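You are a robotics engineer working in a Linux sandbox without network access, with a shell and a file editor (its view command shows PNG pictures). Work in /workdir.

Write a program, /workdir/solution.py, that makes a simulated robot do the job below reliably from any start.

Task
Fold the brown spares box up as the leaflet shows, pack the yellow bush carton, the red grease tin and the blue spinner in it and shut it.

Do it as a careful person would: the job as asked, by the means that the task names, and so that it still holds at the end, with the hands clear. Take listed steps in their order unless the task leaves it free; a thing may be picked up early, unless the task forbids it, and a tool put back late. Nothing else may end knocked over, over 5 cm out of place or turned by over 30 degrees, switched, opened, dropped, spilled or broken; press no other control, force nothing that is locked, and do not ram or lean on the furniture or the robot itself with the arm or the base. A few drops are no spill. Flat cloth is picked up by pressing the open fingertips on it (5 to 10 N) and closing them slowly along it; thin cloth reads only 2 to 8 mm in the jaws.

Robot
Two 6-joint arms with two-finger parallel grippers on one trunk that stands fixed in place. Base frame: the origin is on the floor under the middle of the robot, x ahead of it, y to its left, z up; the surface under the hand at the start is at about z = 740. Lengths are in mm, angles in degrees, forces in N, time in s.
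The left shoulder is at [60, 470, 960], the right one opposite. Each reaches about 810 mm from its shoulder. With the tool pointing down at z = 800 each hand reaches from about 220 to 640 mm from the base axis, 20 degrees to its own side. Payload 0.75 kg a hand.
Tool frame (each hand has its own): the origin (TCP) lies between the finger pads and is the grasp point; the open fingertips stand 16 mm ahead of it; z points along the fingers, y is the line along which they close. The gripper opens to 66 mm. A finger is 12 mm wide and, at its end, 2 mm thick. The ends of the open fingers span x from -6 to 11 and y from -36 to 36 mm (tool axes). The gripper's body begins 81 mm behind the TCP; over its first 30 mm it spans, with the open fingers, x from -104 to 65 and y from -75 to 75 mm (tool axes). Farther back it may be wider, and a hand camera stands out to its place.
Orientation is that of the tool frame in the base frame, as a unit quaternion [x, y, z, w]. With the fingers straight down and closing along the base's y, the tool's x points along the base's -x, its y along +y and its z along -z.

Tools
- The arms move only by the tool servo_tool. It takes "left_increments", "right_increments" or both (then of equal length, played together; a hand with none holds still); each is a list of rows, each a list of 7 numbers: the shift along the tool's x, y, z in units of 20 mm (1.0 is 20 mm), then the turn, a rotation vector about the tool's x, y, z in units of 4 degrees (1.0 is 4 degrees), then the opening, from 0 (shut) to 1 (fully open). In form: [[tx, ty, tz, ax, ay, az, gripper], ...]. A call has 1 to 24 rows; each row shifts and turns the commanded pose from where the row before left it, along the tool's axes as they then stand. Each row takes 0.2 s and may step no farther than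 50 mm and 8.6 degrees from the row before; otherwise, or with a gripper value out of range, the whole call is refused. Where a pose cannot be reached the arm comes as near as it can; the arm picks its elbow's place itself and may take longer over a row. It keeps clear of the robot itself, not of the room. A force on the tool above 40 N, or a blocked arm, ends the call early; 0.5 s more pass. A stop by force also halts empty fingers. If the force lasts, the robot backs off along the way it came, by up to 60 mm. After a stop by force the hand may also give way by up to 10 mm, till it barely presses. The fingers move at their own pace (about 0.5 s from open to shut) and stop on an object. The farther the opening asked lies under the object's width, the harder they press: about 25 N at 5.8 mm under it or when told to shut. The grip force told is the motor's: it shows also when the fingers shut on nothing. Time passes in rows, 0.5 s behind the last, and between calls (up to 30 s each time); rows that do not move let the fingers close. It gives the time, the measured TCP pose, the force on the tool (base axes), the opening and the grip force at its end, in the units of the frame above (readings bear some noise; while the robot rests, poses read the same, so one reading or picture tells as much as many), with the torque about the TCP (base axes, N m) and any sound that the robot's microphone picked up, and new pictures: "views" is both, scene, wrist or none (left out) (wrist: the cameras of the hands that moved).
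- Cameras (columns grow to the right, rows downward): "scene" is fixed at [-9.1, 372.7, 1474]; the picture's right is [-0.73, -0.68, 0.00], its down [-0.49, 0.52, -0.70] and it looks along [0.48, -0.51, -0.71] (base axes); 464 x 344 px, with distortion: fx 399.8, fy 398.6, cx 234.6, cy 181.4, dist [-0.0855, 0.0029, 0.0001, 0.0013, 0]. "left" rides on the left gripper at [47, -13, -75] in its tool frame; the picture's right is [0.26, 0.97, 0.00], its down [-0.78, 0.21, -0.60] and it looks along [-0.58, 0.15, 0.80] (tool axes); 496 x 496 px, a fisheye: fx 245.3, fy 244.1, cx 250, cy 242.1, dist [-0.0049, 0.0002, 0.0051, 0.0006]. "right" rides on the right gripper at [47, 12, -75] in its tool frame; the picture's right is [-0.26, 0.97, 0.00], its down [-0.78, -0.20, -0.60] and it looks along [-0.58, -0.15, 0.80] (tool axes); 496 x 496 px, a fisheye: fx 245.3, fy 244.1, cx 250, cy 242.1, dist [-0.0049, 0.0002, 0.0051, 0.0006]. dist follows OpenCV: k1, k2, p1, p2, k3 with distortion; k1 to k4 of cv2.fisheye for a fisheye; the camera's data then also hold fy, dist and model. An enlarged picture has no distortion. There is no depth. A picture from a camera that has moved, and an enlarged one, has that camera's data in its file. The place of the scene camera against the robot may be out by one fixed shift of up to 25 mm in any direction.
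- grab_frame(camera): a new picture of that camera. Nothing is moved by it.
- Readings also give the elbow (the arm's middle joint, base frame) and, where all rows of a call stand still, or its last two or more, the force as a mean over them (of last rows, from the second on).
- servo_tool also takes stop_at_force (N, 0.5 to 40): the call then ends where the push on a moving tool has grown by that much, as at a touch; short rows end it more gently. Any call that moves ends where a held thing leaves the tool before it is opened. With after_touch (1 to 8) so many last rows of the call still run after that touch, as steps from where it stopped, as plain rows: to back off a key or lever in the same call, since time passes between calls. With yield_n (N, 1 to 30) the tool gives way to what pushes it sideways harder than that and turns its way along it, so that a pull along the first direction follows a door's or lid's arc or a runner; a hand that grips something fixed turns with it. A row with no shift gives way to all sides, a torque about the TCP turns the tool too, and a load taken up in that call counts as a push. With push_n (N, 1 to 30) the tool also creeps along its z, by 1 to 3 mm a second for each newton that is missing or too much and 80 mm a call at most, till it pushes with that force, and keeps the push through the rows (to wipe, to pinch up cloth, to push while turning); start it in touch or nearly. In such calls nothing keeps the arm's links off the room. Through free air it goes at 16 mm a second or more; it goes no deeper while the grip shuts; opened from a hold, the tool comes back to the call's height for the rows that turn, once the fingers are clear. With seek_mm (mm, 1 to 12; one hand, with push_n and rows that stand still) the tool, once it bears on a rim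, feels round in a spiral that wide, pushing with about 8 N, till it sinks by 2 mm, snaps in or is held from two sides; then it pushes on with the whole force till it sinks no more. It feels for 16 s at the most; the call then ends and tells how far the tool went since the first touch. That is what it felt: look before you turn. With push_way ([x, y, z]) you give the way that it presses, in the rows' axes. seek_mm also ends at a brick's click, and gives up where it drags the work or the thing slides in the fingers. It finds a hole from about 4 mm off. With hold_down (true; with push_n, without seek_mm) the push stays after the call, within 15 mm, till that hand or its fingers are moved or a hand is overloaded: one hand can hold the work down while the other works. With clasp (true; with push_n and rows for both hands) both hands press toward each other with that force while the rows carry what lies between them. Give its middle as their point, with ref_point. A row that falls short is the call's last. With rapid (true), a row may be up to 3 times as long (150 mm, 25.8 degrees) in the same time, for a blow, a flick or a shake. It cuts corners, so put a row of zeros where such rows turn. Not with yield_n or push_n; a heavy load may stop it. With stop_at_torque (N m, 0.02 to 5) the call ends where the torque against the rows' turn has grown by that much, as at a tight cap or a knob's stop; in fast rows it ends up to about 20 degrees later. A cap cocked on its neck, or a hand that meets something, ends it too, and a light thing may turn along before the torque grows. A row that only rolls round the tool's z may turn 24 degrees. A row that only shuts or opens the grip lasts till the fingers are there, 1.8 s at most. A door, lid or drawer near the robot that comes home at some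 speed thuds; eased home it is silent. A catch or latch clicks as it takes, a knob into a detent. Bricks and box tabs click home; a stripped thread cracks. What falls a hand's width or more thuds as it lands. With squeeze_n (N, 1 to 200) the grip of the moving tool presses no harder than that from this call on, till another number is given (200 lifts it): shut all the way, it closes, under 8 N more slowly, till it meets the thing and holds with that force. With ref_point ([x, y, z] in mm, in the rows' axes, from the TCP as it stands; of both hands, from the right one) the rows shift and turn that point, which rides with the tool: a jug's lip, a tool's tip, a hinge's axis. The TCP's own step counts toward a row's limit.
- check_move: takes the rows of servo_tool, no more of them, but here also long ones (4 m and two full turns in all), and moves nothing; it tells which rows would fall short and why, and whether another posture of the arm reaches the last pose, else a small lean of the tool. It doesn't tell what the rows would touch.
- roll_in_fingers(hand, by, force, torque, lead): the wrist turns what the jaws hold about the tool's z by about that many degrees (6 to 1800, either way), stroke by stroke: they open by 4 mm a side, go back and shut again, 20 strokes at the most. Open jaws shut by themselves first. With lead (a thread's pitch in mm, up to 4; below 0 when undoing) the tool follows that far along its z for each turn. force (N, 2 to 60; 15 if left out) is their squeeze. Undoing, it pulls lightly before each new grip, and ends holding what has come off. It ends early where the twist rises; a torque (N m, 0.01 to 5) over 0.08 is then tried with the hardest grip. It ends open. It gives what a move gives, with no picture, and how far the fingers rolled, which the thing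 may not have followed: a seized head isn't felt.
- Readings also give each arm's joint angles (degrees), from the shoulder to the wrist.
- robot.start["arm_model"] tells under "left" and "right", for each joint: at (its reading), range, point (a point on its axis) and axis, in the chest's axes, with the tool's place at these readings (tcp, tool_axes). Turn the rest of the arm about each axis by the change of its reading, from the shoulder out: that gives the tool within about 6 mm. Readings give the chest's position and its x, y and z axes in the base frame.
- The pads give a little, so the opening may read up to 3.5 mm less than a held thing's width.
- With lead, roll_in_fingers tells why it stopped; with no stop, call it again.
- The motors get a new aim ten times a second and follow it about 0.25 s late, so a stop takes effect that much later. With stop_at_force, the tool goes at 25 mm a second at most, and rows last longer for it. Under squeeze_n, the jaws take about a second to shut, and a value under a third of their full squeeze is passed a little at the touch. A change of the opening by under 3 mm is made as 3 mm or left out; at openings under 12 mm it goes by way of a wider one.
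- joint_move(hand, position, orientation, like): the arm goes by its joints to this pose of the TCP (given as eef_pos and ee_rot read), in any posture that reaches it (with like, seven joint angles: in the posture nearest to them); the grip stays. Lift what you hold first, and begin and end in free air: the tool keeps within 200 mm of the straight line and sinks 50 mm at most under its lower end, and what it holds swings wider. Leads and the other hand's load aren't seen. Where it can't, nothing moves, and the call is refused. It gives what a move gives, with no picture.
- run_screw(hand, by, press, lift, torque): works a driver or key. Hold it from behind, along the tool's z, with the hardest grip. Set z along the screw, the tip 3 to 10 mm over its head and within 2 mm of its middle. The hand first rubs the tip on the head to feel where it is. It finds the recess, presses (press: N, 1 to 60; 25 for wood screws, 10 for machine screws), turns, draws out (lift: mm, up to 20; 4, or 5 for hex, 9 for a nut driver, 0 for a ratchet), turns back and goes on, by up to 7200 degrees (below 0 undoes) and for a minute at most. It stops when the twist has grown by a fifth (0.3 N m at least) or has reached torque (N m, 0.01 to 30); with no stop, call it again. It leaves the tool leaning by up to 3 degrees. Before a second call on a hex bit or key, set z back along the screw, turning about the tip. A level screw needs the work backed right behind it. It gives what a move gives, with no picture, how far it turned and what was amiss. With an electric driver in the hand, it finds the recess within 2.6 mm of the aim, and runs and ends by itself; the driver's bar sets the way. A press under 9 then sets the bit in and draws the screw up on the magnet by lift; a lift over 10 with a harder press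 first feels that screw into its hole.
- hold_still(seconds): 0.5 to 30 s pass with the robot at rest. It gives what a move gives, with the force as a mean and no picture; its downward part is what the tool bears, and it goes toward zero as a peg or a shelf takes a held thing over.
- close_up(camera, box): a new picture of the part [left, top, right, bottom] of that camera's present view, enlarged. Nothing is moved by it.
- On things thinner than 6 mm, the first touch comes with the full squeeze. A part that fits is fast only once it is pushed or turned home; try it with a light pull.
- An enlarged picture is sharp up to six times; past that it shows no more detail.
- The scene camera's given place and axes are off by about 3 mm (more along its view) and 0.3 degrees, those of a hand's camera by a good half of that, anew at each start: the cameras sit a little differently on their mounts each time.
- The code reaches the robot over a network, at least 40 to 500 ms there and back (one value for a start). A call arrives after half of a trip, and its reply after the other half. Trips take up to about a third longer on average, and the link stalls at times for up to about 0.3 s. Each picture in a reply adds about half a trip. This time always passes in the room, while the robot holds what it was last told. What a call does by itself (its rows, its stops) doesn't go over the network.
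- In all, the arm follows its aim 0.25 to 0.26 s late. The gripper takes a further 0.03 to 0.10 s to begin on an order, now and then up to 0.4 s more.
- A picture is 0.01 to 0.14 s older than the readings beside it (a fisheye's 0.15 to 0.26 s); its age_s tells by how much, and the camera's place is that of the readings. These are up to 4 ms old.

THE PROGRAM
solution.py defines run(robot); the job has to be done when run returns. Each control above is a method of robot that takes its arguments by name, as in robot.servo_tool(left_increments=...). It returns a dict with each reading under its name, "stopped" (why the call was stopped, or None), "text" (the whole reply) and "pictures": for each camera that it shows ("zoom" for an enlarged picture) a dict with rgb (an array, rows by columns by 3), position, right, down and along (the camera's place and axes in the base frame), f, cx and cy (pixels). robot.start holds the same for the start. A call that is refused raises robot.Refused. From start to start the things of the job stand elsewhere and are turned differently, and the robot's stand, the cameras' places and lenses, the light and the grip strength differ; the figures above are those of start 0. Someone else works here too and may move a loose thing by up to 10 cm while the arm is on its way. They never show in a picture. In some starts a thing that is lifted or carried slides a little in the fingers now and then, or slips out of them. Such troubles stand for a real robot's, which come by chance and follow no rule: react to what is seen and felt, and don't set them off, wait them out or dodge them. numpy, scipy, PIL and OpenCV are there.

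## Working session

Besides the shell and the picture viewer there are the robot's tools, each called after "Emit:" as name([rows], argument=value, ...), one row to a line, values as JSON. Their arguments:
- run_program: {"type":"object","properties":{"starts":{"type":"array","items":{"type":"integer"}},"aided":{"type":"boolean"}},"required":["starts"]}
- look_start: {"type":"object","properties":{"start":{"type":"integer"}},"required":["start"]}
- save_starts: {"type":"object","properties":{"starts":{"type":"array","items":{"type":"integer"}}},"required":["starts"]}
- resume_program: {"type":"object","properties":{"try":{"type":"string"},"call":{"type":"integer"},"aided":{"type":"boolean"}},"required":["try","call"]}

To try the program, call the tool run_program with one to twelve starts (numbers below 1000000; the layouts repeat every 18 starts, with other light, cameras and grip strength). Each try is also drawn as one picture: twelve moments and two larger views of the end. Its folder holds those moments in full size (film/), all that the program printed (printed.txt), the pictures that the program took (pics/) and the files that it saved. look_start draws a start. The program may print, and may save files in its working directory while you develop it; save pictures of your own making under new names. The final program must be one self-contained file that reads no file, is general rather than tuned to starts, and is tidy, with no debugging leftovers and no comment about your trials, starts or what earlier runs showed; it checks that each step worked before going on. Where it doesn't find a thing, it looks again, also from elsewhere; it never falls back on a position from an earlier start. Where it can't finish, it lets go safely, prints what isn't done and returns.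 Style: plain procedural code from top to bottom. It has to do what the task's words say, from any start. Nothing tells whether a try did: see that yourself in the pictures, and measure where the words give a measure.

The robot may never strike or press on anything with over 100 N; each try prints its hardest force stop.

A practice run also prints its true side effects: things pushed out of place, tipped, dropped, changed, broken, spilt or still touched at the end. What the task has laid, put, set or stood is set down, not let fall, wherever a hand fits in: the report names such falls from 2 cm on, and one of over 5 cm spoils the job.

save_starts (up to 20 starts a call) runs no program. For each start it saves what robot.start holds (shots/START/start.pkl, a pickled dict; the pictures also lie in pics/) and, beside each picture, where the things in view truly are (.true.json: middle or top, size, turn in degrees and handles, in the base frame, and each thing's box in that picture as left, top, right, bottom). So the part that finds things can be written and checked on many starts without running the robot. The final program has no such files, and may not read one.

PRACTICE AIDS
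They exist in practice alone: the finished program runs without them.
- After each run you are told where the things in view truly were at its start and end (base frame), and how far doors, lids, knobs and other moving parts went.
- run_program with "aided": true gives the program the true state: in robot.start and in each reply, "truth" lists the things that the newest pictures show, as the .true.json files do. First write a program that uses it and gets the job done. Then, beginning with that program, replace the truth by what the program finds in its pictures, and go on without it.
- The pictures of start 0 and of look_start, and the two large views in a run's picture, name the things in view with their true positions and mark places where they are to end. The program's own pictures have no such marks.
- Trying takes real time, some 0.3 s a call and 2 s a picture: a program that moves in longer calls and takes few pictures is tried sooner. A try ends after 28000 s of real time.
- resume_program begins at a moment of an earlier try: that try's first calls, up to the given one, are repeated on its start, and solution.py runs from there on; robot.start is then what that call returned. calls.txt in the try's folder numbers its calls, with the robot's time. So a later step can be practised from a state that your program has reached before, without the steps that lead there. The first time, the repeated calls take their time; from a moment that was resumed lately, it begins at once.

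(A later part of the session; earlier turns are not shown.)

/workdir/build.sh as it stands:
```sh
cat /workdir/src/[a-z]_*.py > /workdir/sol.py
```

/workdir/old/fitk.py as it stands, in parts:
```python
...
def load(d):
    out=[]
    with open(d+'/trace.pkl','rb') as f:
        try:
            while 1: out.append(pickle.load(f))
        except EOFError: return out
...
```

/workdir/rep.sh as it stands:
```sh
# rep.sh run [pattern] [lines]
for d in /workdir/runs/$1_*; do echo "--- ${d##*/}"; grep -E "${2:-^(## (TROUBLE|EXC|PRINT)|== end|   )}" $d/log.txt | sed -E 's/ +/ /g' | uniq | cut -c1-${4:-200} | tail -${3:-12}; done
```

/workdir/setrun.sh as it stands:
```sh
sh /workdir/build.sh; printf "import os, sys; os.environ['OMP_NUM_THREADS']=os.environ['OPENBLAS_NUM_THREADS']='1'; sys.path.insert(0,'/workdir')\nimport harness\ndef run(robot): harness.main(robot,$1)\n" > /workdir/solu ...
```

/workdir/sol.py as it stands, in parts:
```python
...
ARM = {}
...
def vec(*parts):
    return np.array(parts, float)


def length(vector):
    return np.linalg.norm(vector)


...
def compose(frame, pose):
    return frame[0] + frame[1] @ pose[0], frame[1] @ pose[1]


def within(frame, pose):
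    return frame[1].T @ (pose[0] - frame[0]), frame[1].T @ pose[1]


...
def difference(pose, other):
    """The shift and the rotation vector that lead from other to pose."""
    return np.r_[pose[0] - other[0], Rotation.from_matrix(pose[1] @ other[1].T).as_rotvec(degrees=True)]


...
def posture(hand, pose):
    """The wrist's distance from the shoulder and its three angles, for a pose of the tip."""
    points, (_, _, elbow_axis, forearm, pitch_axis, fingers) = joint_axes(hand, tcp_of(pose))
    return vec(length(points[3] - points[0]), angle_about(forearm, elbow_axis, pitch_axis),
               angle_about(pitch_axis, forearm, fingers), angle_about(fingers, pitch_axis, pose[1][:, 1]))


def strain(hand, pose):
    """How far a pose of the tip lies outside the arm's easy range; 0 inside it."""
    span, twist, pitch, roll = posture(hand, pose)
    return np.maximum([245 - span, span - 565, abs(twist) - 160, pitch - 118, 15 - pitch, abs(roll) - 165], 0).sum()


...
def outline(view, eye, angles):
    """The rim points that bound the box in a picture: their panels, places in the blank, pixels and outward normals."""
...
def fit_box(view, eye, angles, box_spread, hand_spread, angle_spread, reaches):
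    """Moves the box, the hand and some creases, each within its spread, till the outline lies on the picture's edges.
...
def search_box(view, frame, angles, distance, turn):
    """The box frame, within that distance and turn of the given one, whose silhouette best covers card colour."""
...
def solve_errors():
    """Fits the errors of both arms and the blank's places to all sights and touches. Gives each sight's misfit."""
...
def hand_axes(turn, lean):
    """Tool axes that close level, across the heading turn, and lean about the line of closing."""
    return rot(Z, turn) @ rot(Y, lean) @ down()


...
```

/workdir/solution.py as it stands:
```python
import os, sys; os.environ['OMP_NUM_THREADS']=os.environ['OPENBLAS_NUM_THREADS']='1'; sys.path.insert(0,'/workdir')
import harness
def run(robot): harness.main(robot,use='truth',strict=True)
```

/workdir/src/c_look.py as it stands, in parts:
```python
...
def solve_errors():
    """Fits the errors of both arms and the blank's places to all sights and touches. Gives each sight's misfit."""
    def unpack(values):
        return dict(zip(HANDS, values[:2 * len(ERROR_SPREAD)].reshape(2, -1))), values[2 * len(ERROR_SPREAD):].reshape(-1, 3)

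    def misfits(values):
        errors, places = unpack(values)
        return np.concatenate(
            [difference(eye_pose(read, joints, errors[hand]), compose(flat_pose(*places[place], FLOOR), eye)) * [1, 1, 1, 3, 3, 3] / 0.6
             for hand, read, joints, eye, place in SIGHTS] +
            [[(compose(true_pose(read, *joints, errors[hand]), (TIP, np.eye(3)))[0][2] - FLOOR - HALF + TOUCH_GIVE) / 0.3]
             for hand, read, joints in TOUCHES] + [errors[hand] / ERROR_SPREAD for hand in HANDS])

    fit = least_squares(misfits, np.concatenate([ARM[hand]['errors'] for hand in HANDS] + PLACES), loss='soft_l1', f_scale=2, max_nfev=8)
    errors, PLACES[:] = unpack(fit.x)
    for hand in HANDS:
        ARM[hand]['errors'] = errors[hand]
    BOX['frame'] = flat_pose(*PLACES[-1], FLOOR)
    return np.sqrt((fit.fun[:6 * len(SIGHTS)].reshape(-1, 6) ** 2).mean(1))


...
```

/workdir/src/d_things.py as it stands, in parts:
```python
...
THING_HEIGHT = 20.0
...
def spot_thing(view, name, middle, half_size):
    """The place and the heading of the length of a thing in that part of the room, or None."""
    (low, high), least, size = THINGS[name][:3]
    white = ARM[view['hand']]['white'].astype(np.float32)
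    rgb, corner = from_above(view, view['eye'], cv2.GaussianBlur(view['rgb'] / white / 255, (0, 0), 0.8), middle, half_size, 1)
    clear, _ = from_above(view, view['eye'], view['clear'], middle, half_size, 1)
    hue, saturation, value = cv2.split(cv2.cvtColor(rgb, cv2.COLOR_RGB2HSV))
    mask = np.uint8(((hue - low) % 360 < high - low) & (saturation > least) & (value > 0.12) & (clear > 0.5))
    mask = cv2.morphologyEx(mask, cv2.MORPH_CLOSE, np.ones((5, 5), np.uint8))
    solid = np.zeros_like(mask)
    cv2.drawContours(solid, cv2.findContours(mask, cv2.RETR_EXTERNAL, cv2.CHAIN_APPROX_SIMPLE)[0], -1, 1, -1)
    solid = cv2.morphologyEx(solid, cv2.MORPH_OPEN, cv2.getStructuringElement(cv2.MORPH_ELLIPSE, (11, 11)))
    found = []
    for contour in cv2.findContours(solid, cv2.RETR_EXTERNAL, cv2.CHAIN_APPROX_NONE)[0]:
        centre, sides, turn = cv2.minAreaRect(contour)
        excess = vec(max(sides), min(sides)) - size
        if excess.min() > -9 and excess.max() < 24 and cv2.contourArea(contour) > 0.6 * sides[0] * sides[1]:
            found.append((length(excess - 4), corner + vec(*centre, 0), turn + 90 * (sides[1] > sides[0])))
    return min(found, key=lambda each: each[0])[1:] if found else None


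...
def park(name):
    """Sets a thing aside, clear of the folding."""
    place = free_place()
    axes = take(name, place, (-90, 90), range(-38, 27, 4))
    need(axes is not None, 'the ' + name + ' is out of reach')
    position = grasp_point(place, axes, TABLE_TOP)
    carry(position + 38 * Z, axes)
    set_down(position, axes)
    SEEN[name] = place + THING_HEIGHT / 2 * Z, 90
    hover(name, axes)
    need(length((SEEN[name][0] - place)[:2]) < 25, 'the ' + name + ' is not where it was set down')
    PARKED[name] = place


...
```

```bash
cd /workdir; python3 fake.py 2 1 >/dev/null; grep -E '^(##|   )' /tmp/f/000_start0/log.txt | tail -12 | cut -c1-150
python3 - <<'EOF'
from sol import *
np.set_printoptions(precision=0,suppress=True,linewidth=200)
p=vec(610,48,758)
for t in(0,90,180,270):
    print(t,[(l,int(posture('left',(p,hand_axes(-142+t,l)))[0]),int(strain('left',(p,hand_axes(-142+t,l))))) for l in range(-45,46,10)])
EOF
```

```text
## spot 108 yellow bush carton None
## spot 111 blue spinner (array([319., 354., 756.]), 103)
## spot 111 yellow bush carton (array([499.,  -6., 756.]), 180)
## spot 114 yellow bush carton None
## spot 117 blue spinner (array([319., 354., 756.]), 103)
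## spot 117 yellow bush carton (array([499.,  -6., 756.]), 180)
## spot 120 yellow bush carton None
## spot 123 blue spinner (array([319., 354., 756.]), 103)
## spot 123 yellow bush carton (array([499.,  -6., 756.]), 180)
## PRINT While clearing the board: the yellow bush carton was not seen steadily.
## LET GO
## EXC SystemError('strict') ['run:1498', 'attempt:1488']
0 [(-45, 746, 181), (-35, 733, 168), (-25, 720, 155), (-15, 708, 143), (-5, 697, 132), (5, 688, 123), (15, 680, 115), (25, 675, 110), (35, 673, 108), (45, 673, 108)]
90 [(-45, 551, 0), (-35, 577, 12), (-25, 608, 43), (-15, 642, 77), (-5, 678, 113), (5, 714, 149), (15, 750, 185), (25, 785, 220), (35, 817, 254), (45, 845, 291)]
180 [(-45, 673, 108), (-35, 673, 108), (-25, 676, 111), (-15, 682, 117), (-5, 689, 124), (5, 699, 134), (15, 710, 145), (25, 722, 157), (35, 735, 170), (45, 749, 184)]
270 [(-45, 840, 286), (-35, 811, 249), (-25, 778, 214), (-15, 744, 180), (-5, 708, 144), (5, 671, 106), (15, 636, 71), (25, 602, 37), (35, 572, 7), (45, 546, 0)]
```

```bash
cd /workdir; python3 - <<'EOF'
s=open('src/d_things.py').read()
a=s.index("    found = []\n"); b=s.index("    return min(found")
s=s[:a]+'''    camera = compose(view['eye'], view['mount'])[0] - corner
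    found = []
    for contour in cv2.findContours(solid, cv2.RETR_EXTERNAL, cv2.CHAIN_APPROX_SIMPLE)[0]:
        rays = cv2.convexHull(contour)[:, 0] - camera[:2]
        area, footprint = cv2.intersectConvexConvex(*(np.float32(camera[:2] + rays * (1 + level * THING_HEIGHT / camera[2]))
                                                      for level in (-0.5, 0.5)))
        if area > 400 and cv2.contourArea(contour) > 0.75 * cv2.contourArea(cv2.convexHull(contour)):
            centre, sides, turn = cv2.minAreaRect(footprint)
            excess = vec(max(sides), min(sides)) - size
            if abs(excess).max() < 14:
                found.append((length(excess), corner + vec(*centre, 0), turn + 90 * (sides[1] > sides[0])))
'''+s[b:]
s=s.replace("range(-38, 27, 4)","range(-46, 27, 4)")
open('src/d_things.py','w').write(s)
EOF
sh setrun.sh "use='truth',strict=True"
for k in 1 2; do python3 fake.py $k 2 >/dev/null; echo $k $(grep -E '^(##|   )' /tmp/f/000_start0/log.txt | grep -v -E '## (look|spot|cal)' | uniq | cut -c1-100); done
```

```text
1 ## need park the yellow bush carton is out of reach ## EXC TypeError("'NoneType' object is not subscriptable") ['<lambda>:44', '_:111', 'attempt:1487',
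2 ## EXC SystemError('last') ['run:1503']
```

Emit:
run_program(starts=[0,1,2,3,6,7], aided=true)

```text
start 0: the program ran to its end; ended at 59 s after 36 calls; force stops 0; side effects: none; picture: runs/086_start0/film.png
truly, at the start (base frame, mm): brown spares box middle [482.0, -146.0, 749.0], turned 170.0 degrees; yellow bush carton middle [297.0, 60.0, 758.0], turned -88.0 degrees; brown spares box inside top [481.0, -148.0, 751.0], turned 170.0 degrees; red grease tin middle [481.0, 205.0, 755.0], turned -33.0 degrees; blue spinner middle [314.0, 159.0, 758.0], turned -101.0 degrees; brown spares box right side middle [376.0, -127.0, 749.0], turned to -0.0 degrees (shut 90.0, open 0.0); purple plug middle [543.0, 291.0, 746.0], turned 90.0 degrees; brown spares box right front ear middle [396.0, -17.0, 749.0], turned to -0.0 degrees (shut 90.0, open 0.0); red plug middle [543.0, 333.0, 746.0], turned 90.0 degrees; white plug middle [543.0, 375.0, 746.0], turned 90.0 degrees; brown spares box right back ear middle [356.0, -237.0, 749.0], turned to 0.0 degrees (shut 90.0, open 0.0); black work board middle [454.0, -198.0, 744.0], turned -89.0 degrees; brown spares box front wall middle [502.0, -36.0, 749.0], turned to -0.0 degrees (shut 90.0, open 0.0); brown spares box wall top middle [507.0, -8.0, 749.0], turned to 0.0 degrees (shut 90.0, open 0.0); brown spares box back wall middle [462.0, -257.0, 749.0], turned to -0.0 degrees (shut 90.0, open 0.0); brown spares box inner wall middle [512.0, 20.0, 749.0], turned to 0.0 degrees (shut 90.0, open 0.0)
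truly, at the end (base frame, mm): brown spares box middle [482.0, -146.0, 749.0], turned 170.0 degrees; yellow bush carton middle [297.0, 60.0, 758.0], turned -88.0 degrees; brown spares box inside top [481.0, -148.0, 751.0], turned 170.0 degrees; red grease tin middle [481.0, 205.0, 755.0], turned -33.0 degrees; blue spinner middle [314.0, 159.0, 758.0], turned -101.0 degrees; brown spares box right lid wing middle [347.0, -348.0, 749.0], turned to 0.0 degrees (shut 90.0, open 0.0); brown spares box lid middle [443.0, -362.0, 749.0], turned to 0.0 degrees (shut 90.0, open 0.0); brown spares box lid flap middle [424.0, -463.0, 749.0], turned to 0.0 degrees (shut 90.0, open 0.0); brown spares box right back ear middle [356.0, -237.0, 749.0], turned to 0.0 degrees (shut 90.0, open 0.0); red plug middle [543.0, 333.0, 746.0], turned 90.0 degrees; purple plug middle [543.0, 291.0, 746.0], turned 90.0 degrees; brown spares box back wall middle [462.0, -257.0, 749.0], turned to -0.0 degrees (shut 90.0, open 0.0); brown spares box left lid wing middle [537.0, -383.0, 749.0], turned to 0.0 degrees (shut 90.0, open 0.0); black work board middle [454.0, -198.0, 744.0], turned -89.0 degrees; brown spares box right side middle [376.0, -127.0, 749.0], turned to -0.0 degrees (shut 90.0, open 0.0); brown spares box left back ear middle [567.0, -275.0, 749.0], turned to 0.0 degrees (shut 90.0, open 0.0)
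truly, parts that move: brown spares box right side turns from 90 (shut) to 0 (open) degrees: -0 at the start, -0 to -0 on the way, -0 at the end; brown spares box right front ear turns from 90 (shut) to 0 (open) degrees: -0 at the start, -0 to -0 on the way, -0 at the end; brown spares box right back ear turns from 90 (shut) to 0 (open) degrees: 0 at the start, 0 to 0 on the way, 0 at the end; brown spares box front wall turns from 90 (shut) to 0 (open) degrees: -0 at the start, -0 to -0 on the way, -0 at the end; brown spares box wall top turns from 90 (shut) to 0 (open) degrees: 0 at the start, 0 to 0 on the way, 0 at the end; brown spares box back wall turns from 90 (shut) to 0 (open) degrees: -0 at the start, -0 to -0 on the way, -0 at the end; brown spares box inner wall turns from 90 (shut) to 0 (open) degrees: 0 at the start, 0 to 0 on the way, 0 at the end; brown spares box left side turns from 90 (shut) to 0 (open) degrees: -0 at the start, -0 to -0 on the way, -0 at the end
While finding the blank: the sights of the blank do not agree.

start 1: the program ran to its end; ended at 68 s after 36 calls; force stops 0; side effects: none; picture: runs/086_start1/film.png
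truly, at the start (base frame, mm): brown spares box middle [444.0, -206.0, 749.0], turned 180.0 degrees; yellow bush carton middle [610.0, 48.0, 758.0], turned -142.0 degrees; brown spares box inside top [444.0, -208.0, 751.0], turned 180.0 degrees; red grease tin middle [434.0, 106.0, 758.0], turned -144.0 degrees; blue spinner middle [320.0, 90.0, 758.0], turned -81.0 degrees; brown spares box right front ear middle [338.0, -93.0, 749.0], turned to -0.0 degrees (shut 90.0, open 0.0); brown spares box right side middle [337.0, -206.0, 749.0], turned to -0.0 degrees (shut 90.0, open 0.0); brown spares box front wall middle [445.0, -94.0, 749.0], turned to -0.0 degrees (shut 90.0, open 0.0); brown spares box inner wall middle [445.0, -37.0, 749.0], turned to 0.0 degrees (shut 90.0, open 0.0); brown spares box wall top middle [445.0, -65.0, 749.0], turned to -0.0 degrees (shut 90.0, open 0.0); brown spares box right back ear middle [337.0, -317.0, 749.0], turned to 0.0 degrees (shut 90.0, open 0.0); black work board middle [444.0, -253.0, 744.0], turned -90.0 degrees; brown spares box back wall middle [444.0, -318.0, 749.0], turned to -0.0 degrees (shut 90.0, open 0.0); brown spares box left front ear middle [552.0, -94.0, 749.0], turned to -0.0 degrees (shut 90.0, open 0.0); purple plug middle [543.0, 241.0, 746.0], turned 90.0 degrees; brown spares box left side middle [552.0, -207.0, 749.0], turned to -0.0 degrees (shut 90.0, open 0.0)
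truly, at the end (base frame, mm): brown spares box middle [444.0, -206.0, 749.0], turned 180.0 degrees; yellow bush carton middle [610.0, 48.0, 758.0], turned -142.0 degrees; brown spares box inside top [444.0, -208.0, 751.0], turned 180.0 degrees; red grease tin middle [434.0, 106.0, 758.0], turned -144.0 degrees; blue spinner middle [320.0, 90.0, 758.0], turned -81.0 degrees; brown spares box right lid wing middle [346.0, -428.0, 749.0], turned to 0.0 degrees (shut 90.0, open 0.0); brown spares box right back ear middle [337.0, -317.0, 749.0], turned to 0.0 degrees (shut 90.0, open 0.0); brown spares box lid middle [443.0, -425.0, 749.0], turned to 0.0 degrees (shut 90.0, open 0.0); brown spares box back wall middle [444.0, -318.0, 749.0], turned to -0.0 degrees (shut 90.0, open 0.0); white plug middle [543.0, 325.0, 746.0], turned 90.0 degrees; red plug middle [543.0, 283.0, 746.0], turned 90.0 degrees; purple plug middle [543.0, 241.0, 746.0], turned 90.0 degrees; brown spares box right side middle [337.0, -206.0, 749.0], turned to -0.0 degrees (shut 90.0, open 0.0); black work board middle [444.0, -253.0, 744.0], turned -90.0 degrees; brown spares box lid flap middle [442.0, -528.0, 749.0], turned to 0.0 degrees (shut 90.0, open 0.0); brown spares box left lid wing middle [540.0, -429.0, 749.0], turned to 0.0 degrees (shut 90.0, open 0.0)
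truly, parts that move: brown spares box right front ear turns from 90 (shut) to 0 (open) degrees: -0 at the start, -0 to -0 on the way, -0 at the end; brown spares box right side turns from 90 (shut) to 0 (open) degrees: -0 at the start, -0 to -0 on the way, -0 at the end; brown spares box front wall turns from 90 (shut) to 0 (open) degrees: -0 at the start, -0 to -0 on the way, -0 at the end; brown spares box inner wall turns from 90 (shut) to 0 (open) degrees: 0 at the start, 0 to 0 on the way, 0 at the end; brown spares box wall top turns from 90 (shut) to 0 (open) degrees: -0 at the start, -0 to -0 on the way, -0 at the end; brown spares box right back ear turns from 90 (shut) to 0 (open) degrees: 0 at the start, 0 to 0 on the way, 0 at the end; brown spares box back wall turns from 90 (shut) to 0 (open) degrees: -0 at the start, -0 to -0 on the way, -0 at the end; brown spares box left front ear turns from 90 (shut) to 0 (open) degrees: -0 at the start, -0 to -0 on the way, -0 at the end
While finding the blank: the sights of the blank do not agree.

start 2: the program ran to its end; ended at 66 s after 36 calls; force stops 0; side effects: none; picture: runs/086_start2/film.png
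truly, at the start (base frame, mm): brown spares box middle [493.0, -263.0, 749.0], turned -180.0 degrees; yellow bush carton middle [503.0, -4.0, 758.0], turned 1.0 degrees; brown spares box inside top [493.0, -265.0, 751.0], turned -180.0 degrees; red grease tin middle [467.0, 133.0, 758.0], turned 124.0 degrees; blue spinner middle [300.0, 7.0, 758.0], turned 158.0 degrees; brown spares box right front ear middle [385.0, -152.0, 749.0], turned to -0.0 degrees (shut 90.0, open 0.0); brown spares box right side middle [386.0, -264.0, 749.0], turned to -0.0 degrees (shut 90.0, open 0.0); black work board middle [449.0, -239.0, 744.0], turned -88.0 degrees; brown spares box front wall middle [492.0, -151.0, 749.0], turned to -0.0 degrees (shut 90.0, open 0.0); brown spares box wall top middle [492.0, -122.0, 749.0], turned to -0.0 degrees (shut 90.0, open 0.0); brown spares box inner wall middle [492.0, -94.0, 749.0], turned to -0.0 degrees (shut 90.0, open 0.0); brown spares box right back ear middle [387.0, -376.0, 749.0], turned to 0.0 degrees (shut 90.0, open 0.0); brown spares box back wall middle [494.0, -376.0, 749.0], turned to -0.0 degrees (shut 90.0, open 0.0); brown spares box left front ear middle [599.0, -150.0, 749.0], turned to -0.0 degrees (shut 90.0, open 0.0); brown spares box left side middle [600.0, -263.0, 749.0], turned to -0.0 degrees (shut 90.0, open 0.0); purple plug middle [543.0, 241.0, 746.0], turned 90.0 degrees
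truly, at the end (base frame, mm): brown spares box middle [493.0, -263.0, 749.0], turned -180.0 degrees; yellow bush carton middle [503.0, -4.0, 758.0], turned 1.0 degrees; brown spares box inside top [493.0, -265.0, 751.0], turned -180.0 degrees; red grease tin middle [467.0, 133.0, 758.0], turned 124.0 degrees; blue spinner middle [300.0, 7.0, 758.0], turned 158.0 degrees; brown spares box right back ear middle [387.0, -376.0, 749.0], turned to 0.0 degrees (shut 90.0, open 0.0); brown spares box right lid wing middle [398.0, -487.0, 749.0], turned to 0.0 degrees (shut 90.0, open 0.0); brown spares box right side middle [386.0, -264.0, 749.0], turned to -0.0 degrees (shut 90.0, open 0.0); white plug middle [543.0, 325.0, 746.0], turned 90.0 degrees; red plug middle [543.0, 283.0, 746.0], turned 90.0 degrees; brown spares box back wall middle [494.0, -376.0, 749.0], turned to -0.0 degrees (shut 90.0, open 0.0); purple plug middle [543.0, 241.0, 746.0], turned 90.0 degrees; brown spares box lid middle [495.0, -483.0, 749.0], turned to 0.0 degrees (shut 90.0, open 0.0); black work board middle [449.0, -239.0, 744.0], turned -88.0 degrees; brown spares box right front ear middle [385.0, -152.0, 749.0], turned to -0.0 degrees (shut 90.0, open 0.0); brown spares box lid flap middle [496.0, -585.0, 749.0], turned to 0.0 degrees (shut 90.0, open 0.0)
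truly, parts that move: brown spares box right front ear turns from 90 (shut) to 0 (open) degrees: -0 at the start, -0 to -0 on the way, -0 at the end; brown spares box right side turns from 90 (shut) to 0 (open) degrees: -0 at the start, -0 to -0 on the way, -0 at the end; brown spares box front wall turns from 90 (shut) to 0 (open) degrees: -0 at the start, -0 to -0 on the way, -0 at the end; brown spares box wall top turns from 90 (shut) to 0 (open) degrees: -0 at the start, -0 to -0 on the way, -0 at the end; brown spares box inner wall turns from 90 (shut) to 0 (open) degrees: -0 at the start, -0 to -0 on the way, -0 at the end; brown spares box right back ear turns from 90 (shut) to 0 (open) degrees: 0 at the start, 0 to 0 on the way, 0 at the end; brown spares box back wall turns from 90 (shut) to 0 (open) degrees: -0 at the start, -0 to -0 on the way, -0 at the end; brown spares box left front ear turns from 90 (shut) to 0 (open) degrees: -0 at the start, -0 to -0 on the way, -0 at the end
While finding the blank: the sights of the blank do not agree.

start 3: the program ran to its end; ended at 57 s after 36 calls; force stops 0; side effects: none; picture: runs/086_start3/film.png
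truly, at the start (base frame, mm): brown spares box middle [456.0, -78.0, 749.0], turned 180.0 degrees; yellow bush carton middle [607.0, 166.0, 758.0], turned 176.0 degrees; brown spares box inside top [456.0, -79.0, 751.0], turned 180.0 degrees; red grease tin middle [542.0, 183.0, 758.0], turned 178.0 degrees; blue spinner middle [352.0, 223.0, 758.0], turned 139.0 degrees; brown spares box right side middle [349.0, -77.0, 749.0], turned to -0.0 degrees (shut 90.0, open 0.0); brown spares box inner wall middle [457.0, 92.0, 749.0], turned to 0.0 degrees (shut 90.0, open 0.0); brown spares box right back ear middle [349.0, -189.0, 749.0], turned to 0.0 degrees (shut 90.0, open 0.0); brown spares box right front ear middle [350.0, 35.0, 749.0], turned to -0.0 degrees (shut 90.0, open 0.0); brown spares box wall top middle [457.0, 63.0, 749.0], turned to -0.0 degrees (shut 90.0, open 0.0); brown spares box front wall middle [457.0, 35.0, 749.0], turned to -0.0 degrees (shut 90.0, open 0.0); black work board middle [456.0, -124.0, 744.0], turned -90.0 degrees; purple plug middle [543.0, 341.0, 746.0], turned 90.0 degrees; brown spares box back wall middle [456.0, -190.0, 749.0], turned to -0.0 degrees (shut 90.0, open 0.0); red plug middle [543.0, 383.0, 746.0], turned 90.0 degrees; brown spares box right lid wing middle [359.0, -300.0, 749.0], turned to 0.0 degrees (shut 90.0, open 0.0)
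truly, at the end (base frame, mm): brown spares box middle [456.0, -78.0, 749.0], turned 180.0 degrees; yellow bush carton middle [607.0, 166.0, 758.0], turned 176.0 degrees; brown spares box inside top [456.0, -79.0, 751.0], turned 180.0 degrees; red grease tin middle [542.0, 183.0, 758.0], turned 178.0 degrees; blue spinner middle [352.0, 223.0, 758.0], turned 139.0 degrees; brown spares box right lid wing middle [359.0, -300.0, 749.0], turned to 0.0 degrees (shut 90.0, open 0.0); brown spares box lid flap middle [456.0, -399.0, 749.0], turned to 0.0 degrees (shut 90.0, open 0.0); brown spares box lid middle [456.0, -297.0, 749.0], turned to 0.0 degrees (shut 90.0, open 0.0); purple plug middle [543.0, 341.0, 746.0], turned 90.0 degrees; red plug middle [543.0, 383.0, 746.0], turned 90.0 degrees; white plug middle [543.0, 425.0, 746.0], turned 90.0 degrees; brown spares box right back ear middle [349.0, -189.0, 749.0], turned to 0.0 degrees (shut 90.0, open 0.0); brown spares box inner wall middle [457.0, 92.0, 749.0], turned to 0.0 degrees (shut 90.0, open 0.0); brown spares box back wall middle [456.0, -190.0, 749.0], turned to -0.0 degrees (shut 90.0, open 0.0); brown spares box left lid wing middle [553.0, -301.0, 749.0], turned to 0.0 degrees (shut 90.0, open 0.0); brown spares box right front ear middle [350.0, 35.0, 749.0], turned to -0.0 degrees (shut 90.0, open 0.0)
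truly, parts that move: brown spares box right side turns from 90 (shut) to 0 (open) degrees: -0 at the start, -0 to -0 on the way, -0 at the end; brown spares box inner wall turns from 90 (shut) to 0 (open) degrees: 0 at the start, 0 to 0 on the way, 0 at the end; brown spares box right back ear turns from 90 (shut) to 0 (open) degrees: 0 at the start, 0 to 0 on the way, 0 at the end; brown spares box right front ear turns from 90 (shut) to 0 (open) degrees: -0 at the start, -0 to -0 on the way, -0 at the end; brown spares box wall top turns from 90 (shut) to 0 (open) degrees: -0 at the start, -0 to -0 on the way, -0 at the end; brown spares box front wall turns from 90 (shut) to 0 (open) degrees: -0 at the start, -0 to -0 on the way, -0 at the end; brown spares box back wall turns from 90 (shut) to 0 (open) degrees: -0 at the start, -0 to -0 on the way, -0 at the end; brown spares box right lid wing turns from 90 (shut) to 0 (open) degrees: 0 at the start, 0 to 0 on the way, 0 at the end
While finding the blank: the sights of the blank do not agree.

start 6: the program ran to its end; ended at 58 s after 36 calls; force stops 0; side effects: none; picture: runs/086_start6/film.png
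truly, at the start (base frame, mm): brown spares box middle [418.0, -44.0, 749.0], turned 179.0 degrees; yellow bush carton middle [287.0, 175.0, 758.0], turned 8.0 degrees; brown spares box inside top [418.0, -46.0, 751.0], turned 179.0 degrees; red grease tin middle [419.0, 208.0, 758.0], turned 13.0 degrees; blue spinner middle [423.0, 275.0, 758.0], turned -170.0 degrees; brown spares box right back ear middle [309.0, -153.0, 749.0], turned to 0.0 degrees (shut 90.0, open 0.0); brown spares box right side middle [311.0, -42.0, 749.0], turned to -0.0 degrees (shut 90.0, open 0.0); brown spares box back wall middle [416.0, -156.0, 749.0], turned to -0.0 degrees (shut 90.0, open 0.0); black work board middle [417.0, -91.0, 744.0], turned -91.0 degrees; brown spares box inner wall middle [421.0, 126.0, 749.0], turned to 0.0 degrees (shut 90.0, open 0.0); brown spares box right lid wing middle [317.0, -264.0, 749.0], turned to 0.0 degrees (shut 90.0, open 0.0); brown spares box wall top middle [421.0, 97.0, 749.0], turned to -0.0 degrees (shut 90.0, open 0.0); brown spares box lid middle [414.0, -263.0, 749.0], turned to 0.0 degrees (shut 90.0, open 0.0); brown spares box right front ear middle [313.0, 71.0, 749.0], turned to -0.0 degrees (shut 90.0, open 0.0); brown spares box left back ear middle [523.0, -158.0, 749.0], turned to 0.0 degrees (shut 90.0, open 0.0); brown spares box front wall middle [420.0, 68.0, 749.0], turned to -0.0 degrees (shut 90.0, open 0.0)
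truly, at the end (base frame, mm): brown spares box middle [418.0, -44.0, 749.0], turned 179.0 degrees; yellow bush carton middle [287.0, 175.0, 758.0], turned 8.0 degrees; brown spares box inside top [418.0, -46.0, 751.0], turned 179.0 degrees; red grease tin middle [419.0, 208.0, 758.0], turned 13.0 degrees; blue spinner middle [423.0, 275.0, 758.0], turned -170.0 degrees; purple plug middle [493.0, 391.0, 746.0], turned 90.0 degrees; brown spares box lid flap middle [412.0, -365.0, 749.0], turned to 0.0 degrees (shut 90.0, open 0.0); red plug middle [493.0, 433.0, 746.0], turned 90.0 degrees; brown spares box right lid wing middle [317.0, -264.0, 749.0], turned to 0.0 degrees (shut 90.0, open 0.0); brown spares box lid middle [414.0, -263.0, 749.0], turned to 0.0 degrees (shut 90.0, open 0.0); white plug middle [493.0, 475.0, 746.0], turned 90.0 degrees; brown spares box inner wall middle [421.0, 126.0, 749.0], turned to 0.0 degrees (shut 90.0, open 0.0); brown spares box wall top middle [421.0, 97.0, 749.0], turned to -0.0 degrees (shut 90.0, open 0.0); brown spares box right front ear middle [313.0, 71.0, 749.0], turned to -0.0 degrees (shut 90.0, open 0.0); brown spares box left lid wing middle [510.0, -268.0, 749.0], turned to 0.0 degrees (shut 90.0, open 0.0); brown spares box front wall middle [420.0, 68.0, 749.0], turned to -0.0 degrees (shut 90.0, open 0.0)
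truly, parts that move: brown spares box right back ear turns from 90 (shut) to 0 (open) degrees: 0 at the start, 0 to 0 on the way, 0 at the end; brown spares box right side turns from 90 (shut) to 0 (open) degrees: -0 at the start, -0 to -0 on the way, -0 at the end; brown spares box back wall turns from 90 (shut) to 0 (open) degrees: -0 at the start, -0 to -0 on the way, -0 at the end; brown spares box inner wall turns from 90 (shut) to 0 (open) degrees: 0 at the start, 0 to 0 on the way, 0 at the end; brown spares box right lid wing turns from 90 (shut) to 0 (open) degrees: 0 at the start, 0 to 0 on the way, 0 at the end; brown spares box wall top turns from 90 (shut) to 0 (open) degrees: -0 at the start, -0 to -0 on the way, -0 at the end; brown spares box lid turns from 90 (shut) to 0 (open) degrees: 0 at the start, 0 to 0 on the way, 0 at the end; brown spares box right front ear turns from 90 (shut) to 0 (open) degrees: -0 at the start, -0 to -0 on the way, -0 at the end
While finding the blank: the sights of the blank do not agree.

start 7: the program ran to its end; ended at 58 s after 36 calls; force stops 0; side effects: none; picture: runs/086_start7/film.png
truly, at the start (base frame, mm): brown spares box middle [412.0, -138.0, 749.0], turned 179.0 degrees; yellow bush carton middle [554.0, 187.0, 758.0], turned 159.0 degrees; brown spares box inside top [412.0, -139.0, 751.0], turned 179.0 degrees; red grease tin middle [396.0, 172.0, 758.0], turned 46.0 degrees; blue spinner middle [527.0, 52.0, 758.0], turned -45.0 degrees; brown spares box right side middle [305.0, -136.0, 749.0], turned to -0.0 degrees (shut 90.0, open 0.0); brown spares box right front ear middle [307.0, -23.0, 749.0], turned to -0.0 degrees (shut 90.0, open 0.0); brown spares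 box front wall middle [414.0, -25.0, 749.0], turned to -0.0 degrees (shut 90.0, open 0.0); black work board middle [411.0, -184.0, 744.0], turned -91.0 degrees; brown spares box wall top middle [414.0, 3.0, 749.0], turned to -0.0 degrees (shut 90.0, open 0.0); brown spares box right back ear middle [303.0, -248.0, 749.0], turned to 0.0 degrees (shut 90.0, open 0.0); brown spares box back wall middle [410.0, -250.0, 749.0], turned to -0.0 degrees (shut 90.0, open 0.0); brown spares box inner wall middle [415.0, 32.0, 749.0], turned to 0.0 degrees (shut 90.0, open 0.0); brown spares box left side middle [519.0, -139.0, 749.0], turned to -0.0 degrees (shut 90.0, open 0.0); brown spares box left front ear middle [521.0, -27.0, 749.0], turned to -0.0 degrees (shut 90.0, open 0.0); brown spares box left back ear middle [517.0, -251.0, 749.0], turned to 0.0 degrees (shut 90.0, open 0.0)
truly, at the end (base frame, mm): brown spares box middle [412.0, -138.0, 749.0], turned 179.0 degrees; yellow bush carton middle [554.0, 187.0, 758.0], turned 159.0 degrees; brown spares box inside top [412.0, -139.0, 751.0], turned 179.0 degrees; red grease tin middle [396.0, 172.0, 758.0], turned 46.0 degrees; blue spinner middle [527.0, 52.0, 758.0], turned -45.0 degrees; red plug middle [493.0, 333.0, 746.0], turned 90.0 degrees; brown spares box right lid wing middle [311.0, -359.0, 749.0], turned to 0.0 degrees (shut 90.0, open 0.0); purple plug middle [493.0, 291.0, 746.0], turned 90.0 degrees; white plug middle [493.0, 375.0, 746.0], turned 90.0 degrees; brown spares box lid middle [408.0, -357.0, 749.0], turned to 0.0 degrees (shut 90.0, open 0.0); brown spares box lid flap middle [407.0, -459.0, 749.0], turned to 0.0 degrees (shut 90.0, open 0.0); brown spares box right back ear middle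 [303.0, -248.0, 749.0], turned to 0.0 degrees (shut 90.0, open 0.0); brown spares box back wall middle [410.0, -250.0, 749.0], turned to -0.0 degrees (shut 90.0, open 0.0); brown spares box left lid wing middle [505.0, -362.0, 749.0], turned to 0.0 degrees (shut 90.0, open 0.0); black work board middle [411.0, -184.0, 744.0], turned -91.0 degrees; brown spares box left back ear middle [517.0, -251.0, 749.0], turned to 0.0 degrees (shut 90.0, open 0.0)
truly, parts that move: brown spares box right side turns from 90 (shut) to 0 (open) degrees: -0 at the start, -0 to -0 on the way, -0 at the end; brown spares box right front ear turns from 90 (shut) to 0 (open) degrees: -0 at the start, -0 to -0 on the way, -0 at the end; brown spares box front wall turns from 90 (shut) to 0 (open) degrees: -0 at the start, -0 to -0 on the way, -0 at the end; brown spares box wall top turns from 90 (shut) to 0 (open) degrees: -0 at the start, -0 to -0 on the way, -0 at the end; brown spares box right back ear turns from 90 (shut) to 0 (open) degrees: 0 at the start, 0 to 0 on the way, 0 at the end; brown spares box back wall turns from 90 (shut) to 0 (open) degrees: -0 at the start, -0 to -0 on the way, -0 at the end; brown spares box inner wall turns from 90 (shut) to 0 (open) degrees: 0 at the start, 0 to 0 on the way, 0 at the end; brown spares box left side turns from 90 (shut) to 0 (open) degrees: -0 at the start, -0 to -0 on the way, -0 at the end
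While finding the blank: the sights of the blank do not agree.
```

```bash
cd /workdir; sh rep.sh 086
```

```text
--- 086_start0
## TROUBLE 36 calibrate the sights of the blank do not agree
## PRINT While finding the blank: the sights of the blank do not agree.
## EXC SystemError('strict') ['run:1503', 'attempt:1493']
== end 36 58.7 cpu 4 sN=-0 eNF=-0 eNB=0 fw=-0 top=0 bk=-0 in=0 sF=-0 eFB=0 lid=0 wN=0 wF=0 eFF=-0 tk=0
--- 086_start1
## TROUBLE 36 calibrate the sights of the blank do not agree
## PRINT While finding the blank: the sights of the blank do not agree.
## EXC SystemError('strict') ['run:1503', 'attempt:1493']
== end 36 68.3 cpu 4 eNF=-0 sN=-0 fw=-0 in=0 top=-0 eNB=0 bk=-0 eFF=-0 sF=-0 eFB=0 lid=0 wN=0 wF=0 tk=0
--- 086_start2
## TROUBLE 36 calibrate the sights of the blank do not agree
## PRINT While finding the blank: the sights of the blank do not agree.
## EXC SystemError('strict') ['run:1503', 'attempt:1493']
== end 36 66.3 cpu 4 eNF=-0 sN=-0 fw=-0 top=-0 in=-0 eNB=0 bk=-0 eFF=-0 sF=-0 eFB=0 lid=0 wF=0 wN=0 tk=0
--- 086_start3
## TROUBLE 36 calibrate the sights of the blank do not agree
## PRINT While finding the blank: the sights of the blank do not agree.
## EXC SystemError('strict') ['run:1503', 'attempt:1493']
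== end 36 56.6 cpu 4 sN=-0 in=0 eNB=0 eNF=-0 top=-0 fw=-0 bk=-0 wN=0 lid=0 eFB=0 sF=-0 eFF=-0 wF=0 tk=0
--- 086_start6
## TROUBLE 36 calibrate the sights of the blank do not agree
## PRINT While finding the blank: the sights of the blank do not agree.
## EXC SystemError('strict') ['run:1503', 'attempt:1493']
== end 36 57.9 cpu 4 eNB=0 sN=-0 bk=-0 in=0 wN=0 top=-0 lid=0 eNF=-0 eFB=0 fw=-0 sF=-0 wF=0 eFF=-0 tk=0
--- 086_start7
## TROUBLE 36 calibrate the sights of the blank do not agree
## PRINT While finding the blank: the sights of the blank do not agree.
## EXC SystemError('strict') ['run:1503', 'attempt:1493']
== end 36 57.6 cpu 4 sN=-0 eNF=-0 fw=-0 top=-0 eNB=0 bk=-0 in=0 sF=-0 eFF=-0 eFB=0 lid=0 wN=0 tk=0 wF=0
```

```bash
cd /workdir; grep -h '## cal' runs/086*/log.txt | cut -c1-90
cat > tc.py <<'EOF'
import sys,glob,pickle,time; from sol import *; import sol
np.set_printoptions(precision=1,suppress=True,linewidth=220)
ls=sol.least_squares
sol.least_squares=lambda f,x,**k: ls(f,x,loss='soft_l1',f_scale=2,max_nfev=40)
for d in sorted(glob.glob(f'runs/{sys.argv[1]}_*')):
    S,T,Pl,F=pickle.load(open(d+'/sights.pkl','rb')); SIGHTS[:]=S; TOUCHES[:]=T; PLACES[:]=Pl
    for h in HANDS: ARM[h]=dict(errors=np.zeros(len(ERROR_SPREAD)))
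    t=time.time(); m=solve_errors(); print(d,m,round(time.time()-t,1),difference(BOX['frame'],F)[[0,1,5]]); print('  ',ARM['left']['errors'],ARM['right']['errors'])
EOF
python3 tc.py 086
```

```text
## cal [11.3 11.7 12.3 17.9 11.9  6.1  6.4  8.2  7.   5.2] [-3.3 -0.4  0.8  1.3  0.7 -0.1 
## cal [1.6 3.  1.9 5.3 3.7 4.2 3.5 3.4 6.6 2.2] [-0.4  1.7 -2.7 -2.1 -1.1 -0.3  1.  -1.5 
## cal [6.4 7.9 8.6 2.3 3.5 3.5] [ 0.8 -0.6  0.5 -0.3  0.7  0.8 -0.1  0.4  0.   0.4  0.1 -
## cal [10.5 12.3 14.4  9.9 12.7  1.4  1.3  2.6  3.5  2.8] [ 1.8 -0.4  0.2 -1.1 -0.   0.1 
## cal [ 7.   8.1 11.1  6.4  8.4  2.2  2.3  3.   3.6  2.6] [ 1.2  0.8 -1.6  1.1  0.9  1.5 
## cal [2.8 3.8 1.9 6.3 4.7 3.2 2.6 6.2 2.  3.2] [ 0.6  1.4 -1.7  2.1 -0.3 -0.6  0.7 -0.6 
runs/086_start0 [0.4 0.8 0.4 0.7 1.  0.7 0.6 0.5 1.4 0.7] 1.2 [-0.3  1.2  0.4]
   [-0.6  0.6 -0.9  2.3  1.5  2.2  0.   0.1  0.1  1.4 -0.1 -1.7 -0.2 -0.1  0. ] [ 0.6 -1.2  1.7 -0.6 -2.9  1.7 -0.  -0.1 -0.2 -1.2 -0.4 -0.3 -0.3 -0.   0. ]
runs/086_start1 [0.6 0.8 1.  1.1 0.9 0.7 0.6 0.7 0.5 1. ] 1.0 [2.5 2.4 0.5]
   [ 1.1 -0.3  0.4 -2.   0.3  1.   0.   1.3 -0.1 -1.  -0.3  0.9 -0.1  0.   0. ] [-0.2  0.3 -0.8  2.  -0.5 -0.3 -0.  -1.3  0.  -2.3  0.3  2.1 -0.2 -0.1 -0. ]
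runs/086_start2 [0.3 0.5 0.4 0.4 0.5 1.2] 0.5 [-1.1 -7.1  0.3]
   [ 0.5  0.4 -0.7 -1.7  0.6  3.1 -0.   1.1  0.1  2.6 -0.5 -2.4 -0.2 -0.1  0. ] [-1.3  0.3 -0.6  0.8  2.1 -0.6  0.  -1.1  0.5  2.   1.2 -1.4 -0.3 -0.2 -0. ]
runs/086_start3 [0.4 1.  1.5 1.6 0.8 0.5 0.6 0.5 0.6 0.6] 1.1 [-2.7 -1.7 -0.4]
   [ 0.6  0.1 -0.2 -2.2  0.7  3.2 -0.   2.1  0.5 -0.5  0.6 -0.4 -0.1  0.   0. ] [-1.2  0.1 -0.5  2.9  3.   5.1  0.  -2.1  0.3 -1.1 -0.5 -1.4 -0.3  0.1  0. ]
runs/086_start6 [1.  0.9 1.6 1.7 1.  0.7 0.3 0.4 0.6 0.3] 0.9 [-5.7 -1.2 -0.5]
   [-0.7 -0.3  0.6  1.4  0.1  0.1 -0.1  0.9  1.3  0.4 -1.5 -2.1  0.1  0.1  0. ] [-1.2 -0.9  0.7  2.1  2.2 -2.5  0.1 -0.9 -0.4 -0.7 -1.5  0.8 -0.2 -0.1 -0. ]
runs/086_start7 [0.3 0.9 1.7 1.9 0.9 0.5 0.3 0.3 0.5 0.4] 1.0 [-5.4  0.4 -0.4]
   [-1.3  0.3 -0.3  3.2  0.6 -3.5 -0.1 -0.1  0.5  0.8  0.2  0.8 -0.   0.  -0. ] [-0.7 -0.  -0.5  1.7  2.4 -1.1  0.1  0.1  0.1 -0.  -0.3  0.2 -0.2 -0.1 -0. ]
```

```bash
cd /workdir; sed -i "s/, loss='soft_l1', f_scale=2, max_nfev=8)/, loss='soft_l1', f_scale=2)/" src/c_look.py; sh build.sh
cat > tv2.py <<'EOF'
import sys,glob,pickle,time; from sol import *; import sol
from PIL import Image
np.set_printoptions(precision=1,suppress=True,linewidth=220)
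ims=[]
for f in sorted(glob.glob(f'runs/{sys.argv[1]}/view_*.pkl')):
    d=pickle.load(open(f,'rb')); v=d['view']; v['clear']=v['clear'].astype(np.float32); ARM[v['hand']]=d['arm']; A=d['angles']
    F=search_box(v,d['frame'],A,70,15); _,eye,_,n,m=fit_box(v,within(F,v['eye']),A,(.01,.01),(30,6),{},(24,18,12,8,6,4,3,2,2)); print(f[-8:-4],n,m,d['arm'].get('warmth'),end=';')
    im=v['rgb'].copy(); im[v['clear']==0]//=2
    for p in outline(v,eye,A)[2]: cv2.circle(im,(int(p[0]+.5),int(p[1]+.5)),1,(0,255,0),-1)
    ims.append(cv2.resize(im,None,fx=.7,fy=.7,interpolation=cv2.INTER_AREA))
ims+=[ims[0]*0]*(-len(ims)%4)
Image.fromarray(np.vstack([np.hstack(ims[i:i+4]) for i in range(0,len(ims),4)])).save('v.png')
EOF
python3 tv2.py 086_start2
```

```text
0004 259 80 None;0007 284 247 (np.float64(0.06896354047236872), np.float64(0.06638385691355193));0010 148 106 (np.float64(0.06958522272606028), np.float64(0.0681292789188228));0013 227 35 (np.float64(0.06729797979797979), np.float64(0.0718013468013468));0016 245 27 (np.float64(0.06729797979797979), np.float64(0.0718013468013468));0019 187 187 (np.float64(0.06729797979797979), np.float64(0.0718013468013468));0023 237 220 None;0026 176 153 (np.float64(0.010724925521350542), np.float64(0.07004303210857332));0029 275 72 (np.float64(0.009804212840547846), np.float64(0.06839181199679135));0032 198 146 (np.float64(0.009804212840547846), np.float64(0.06839181199679135));0035 148 21 (np.float64(0.007241428368188932), np.float64(0.07216768625219329));
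```

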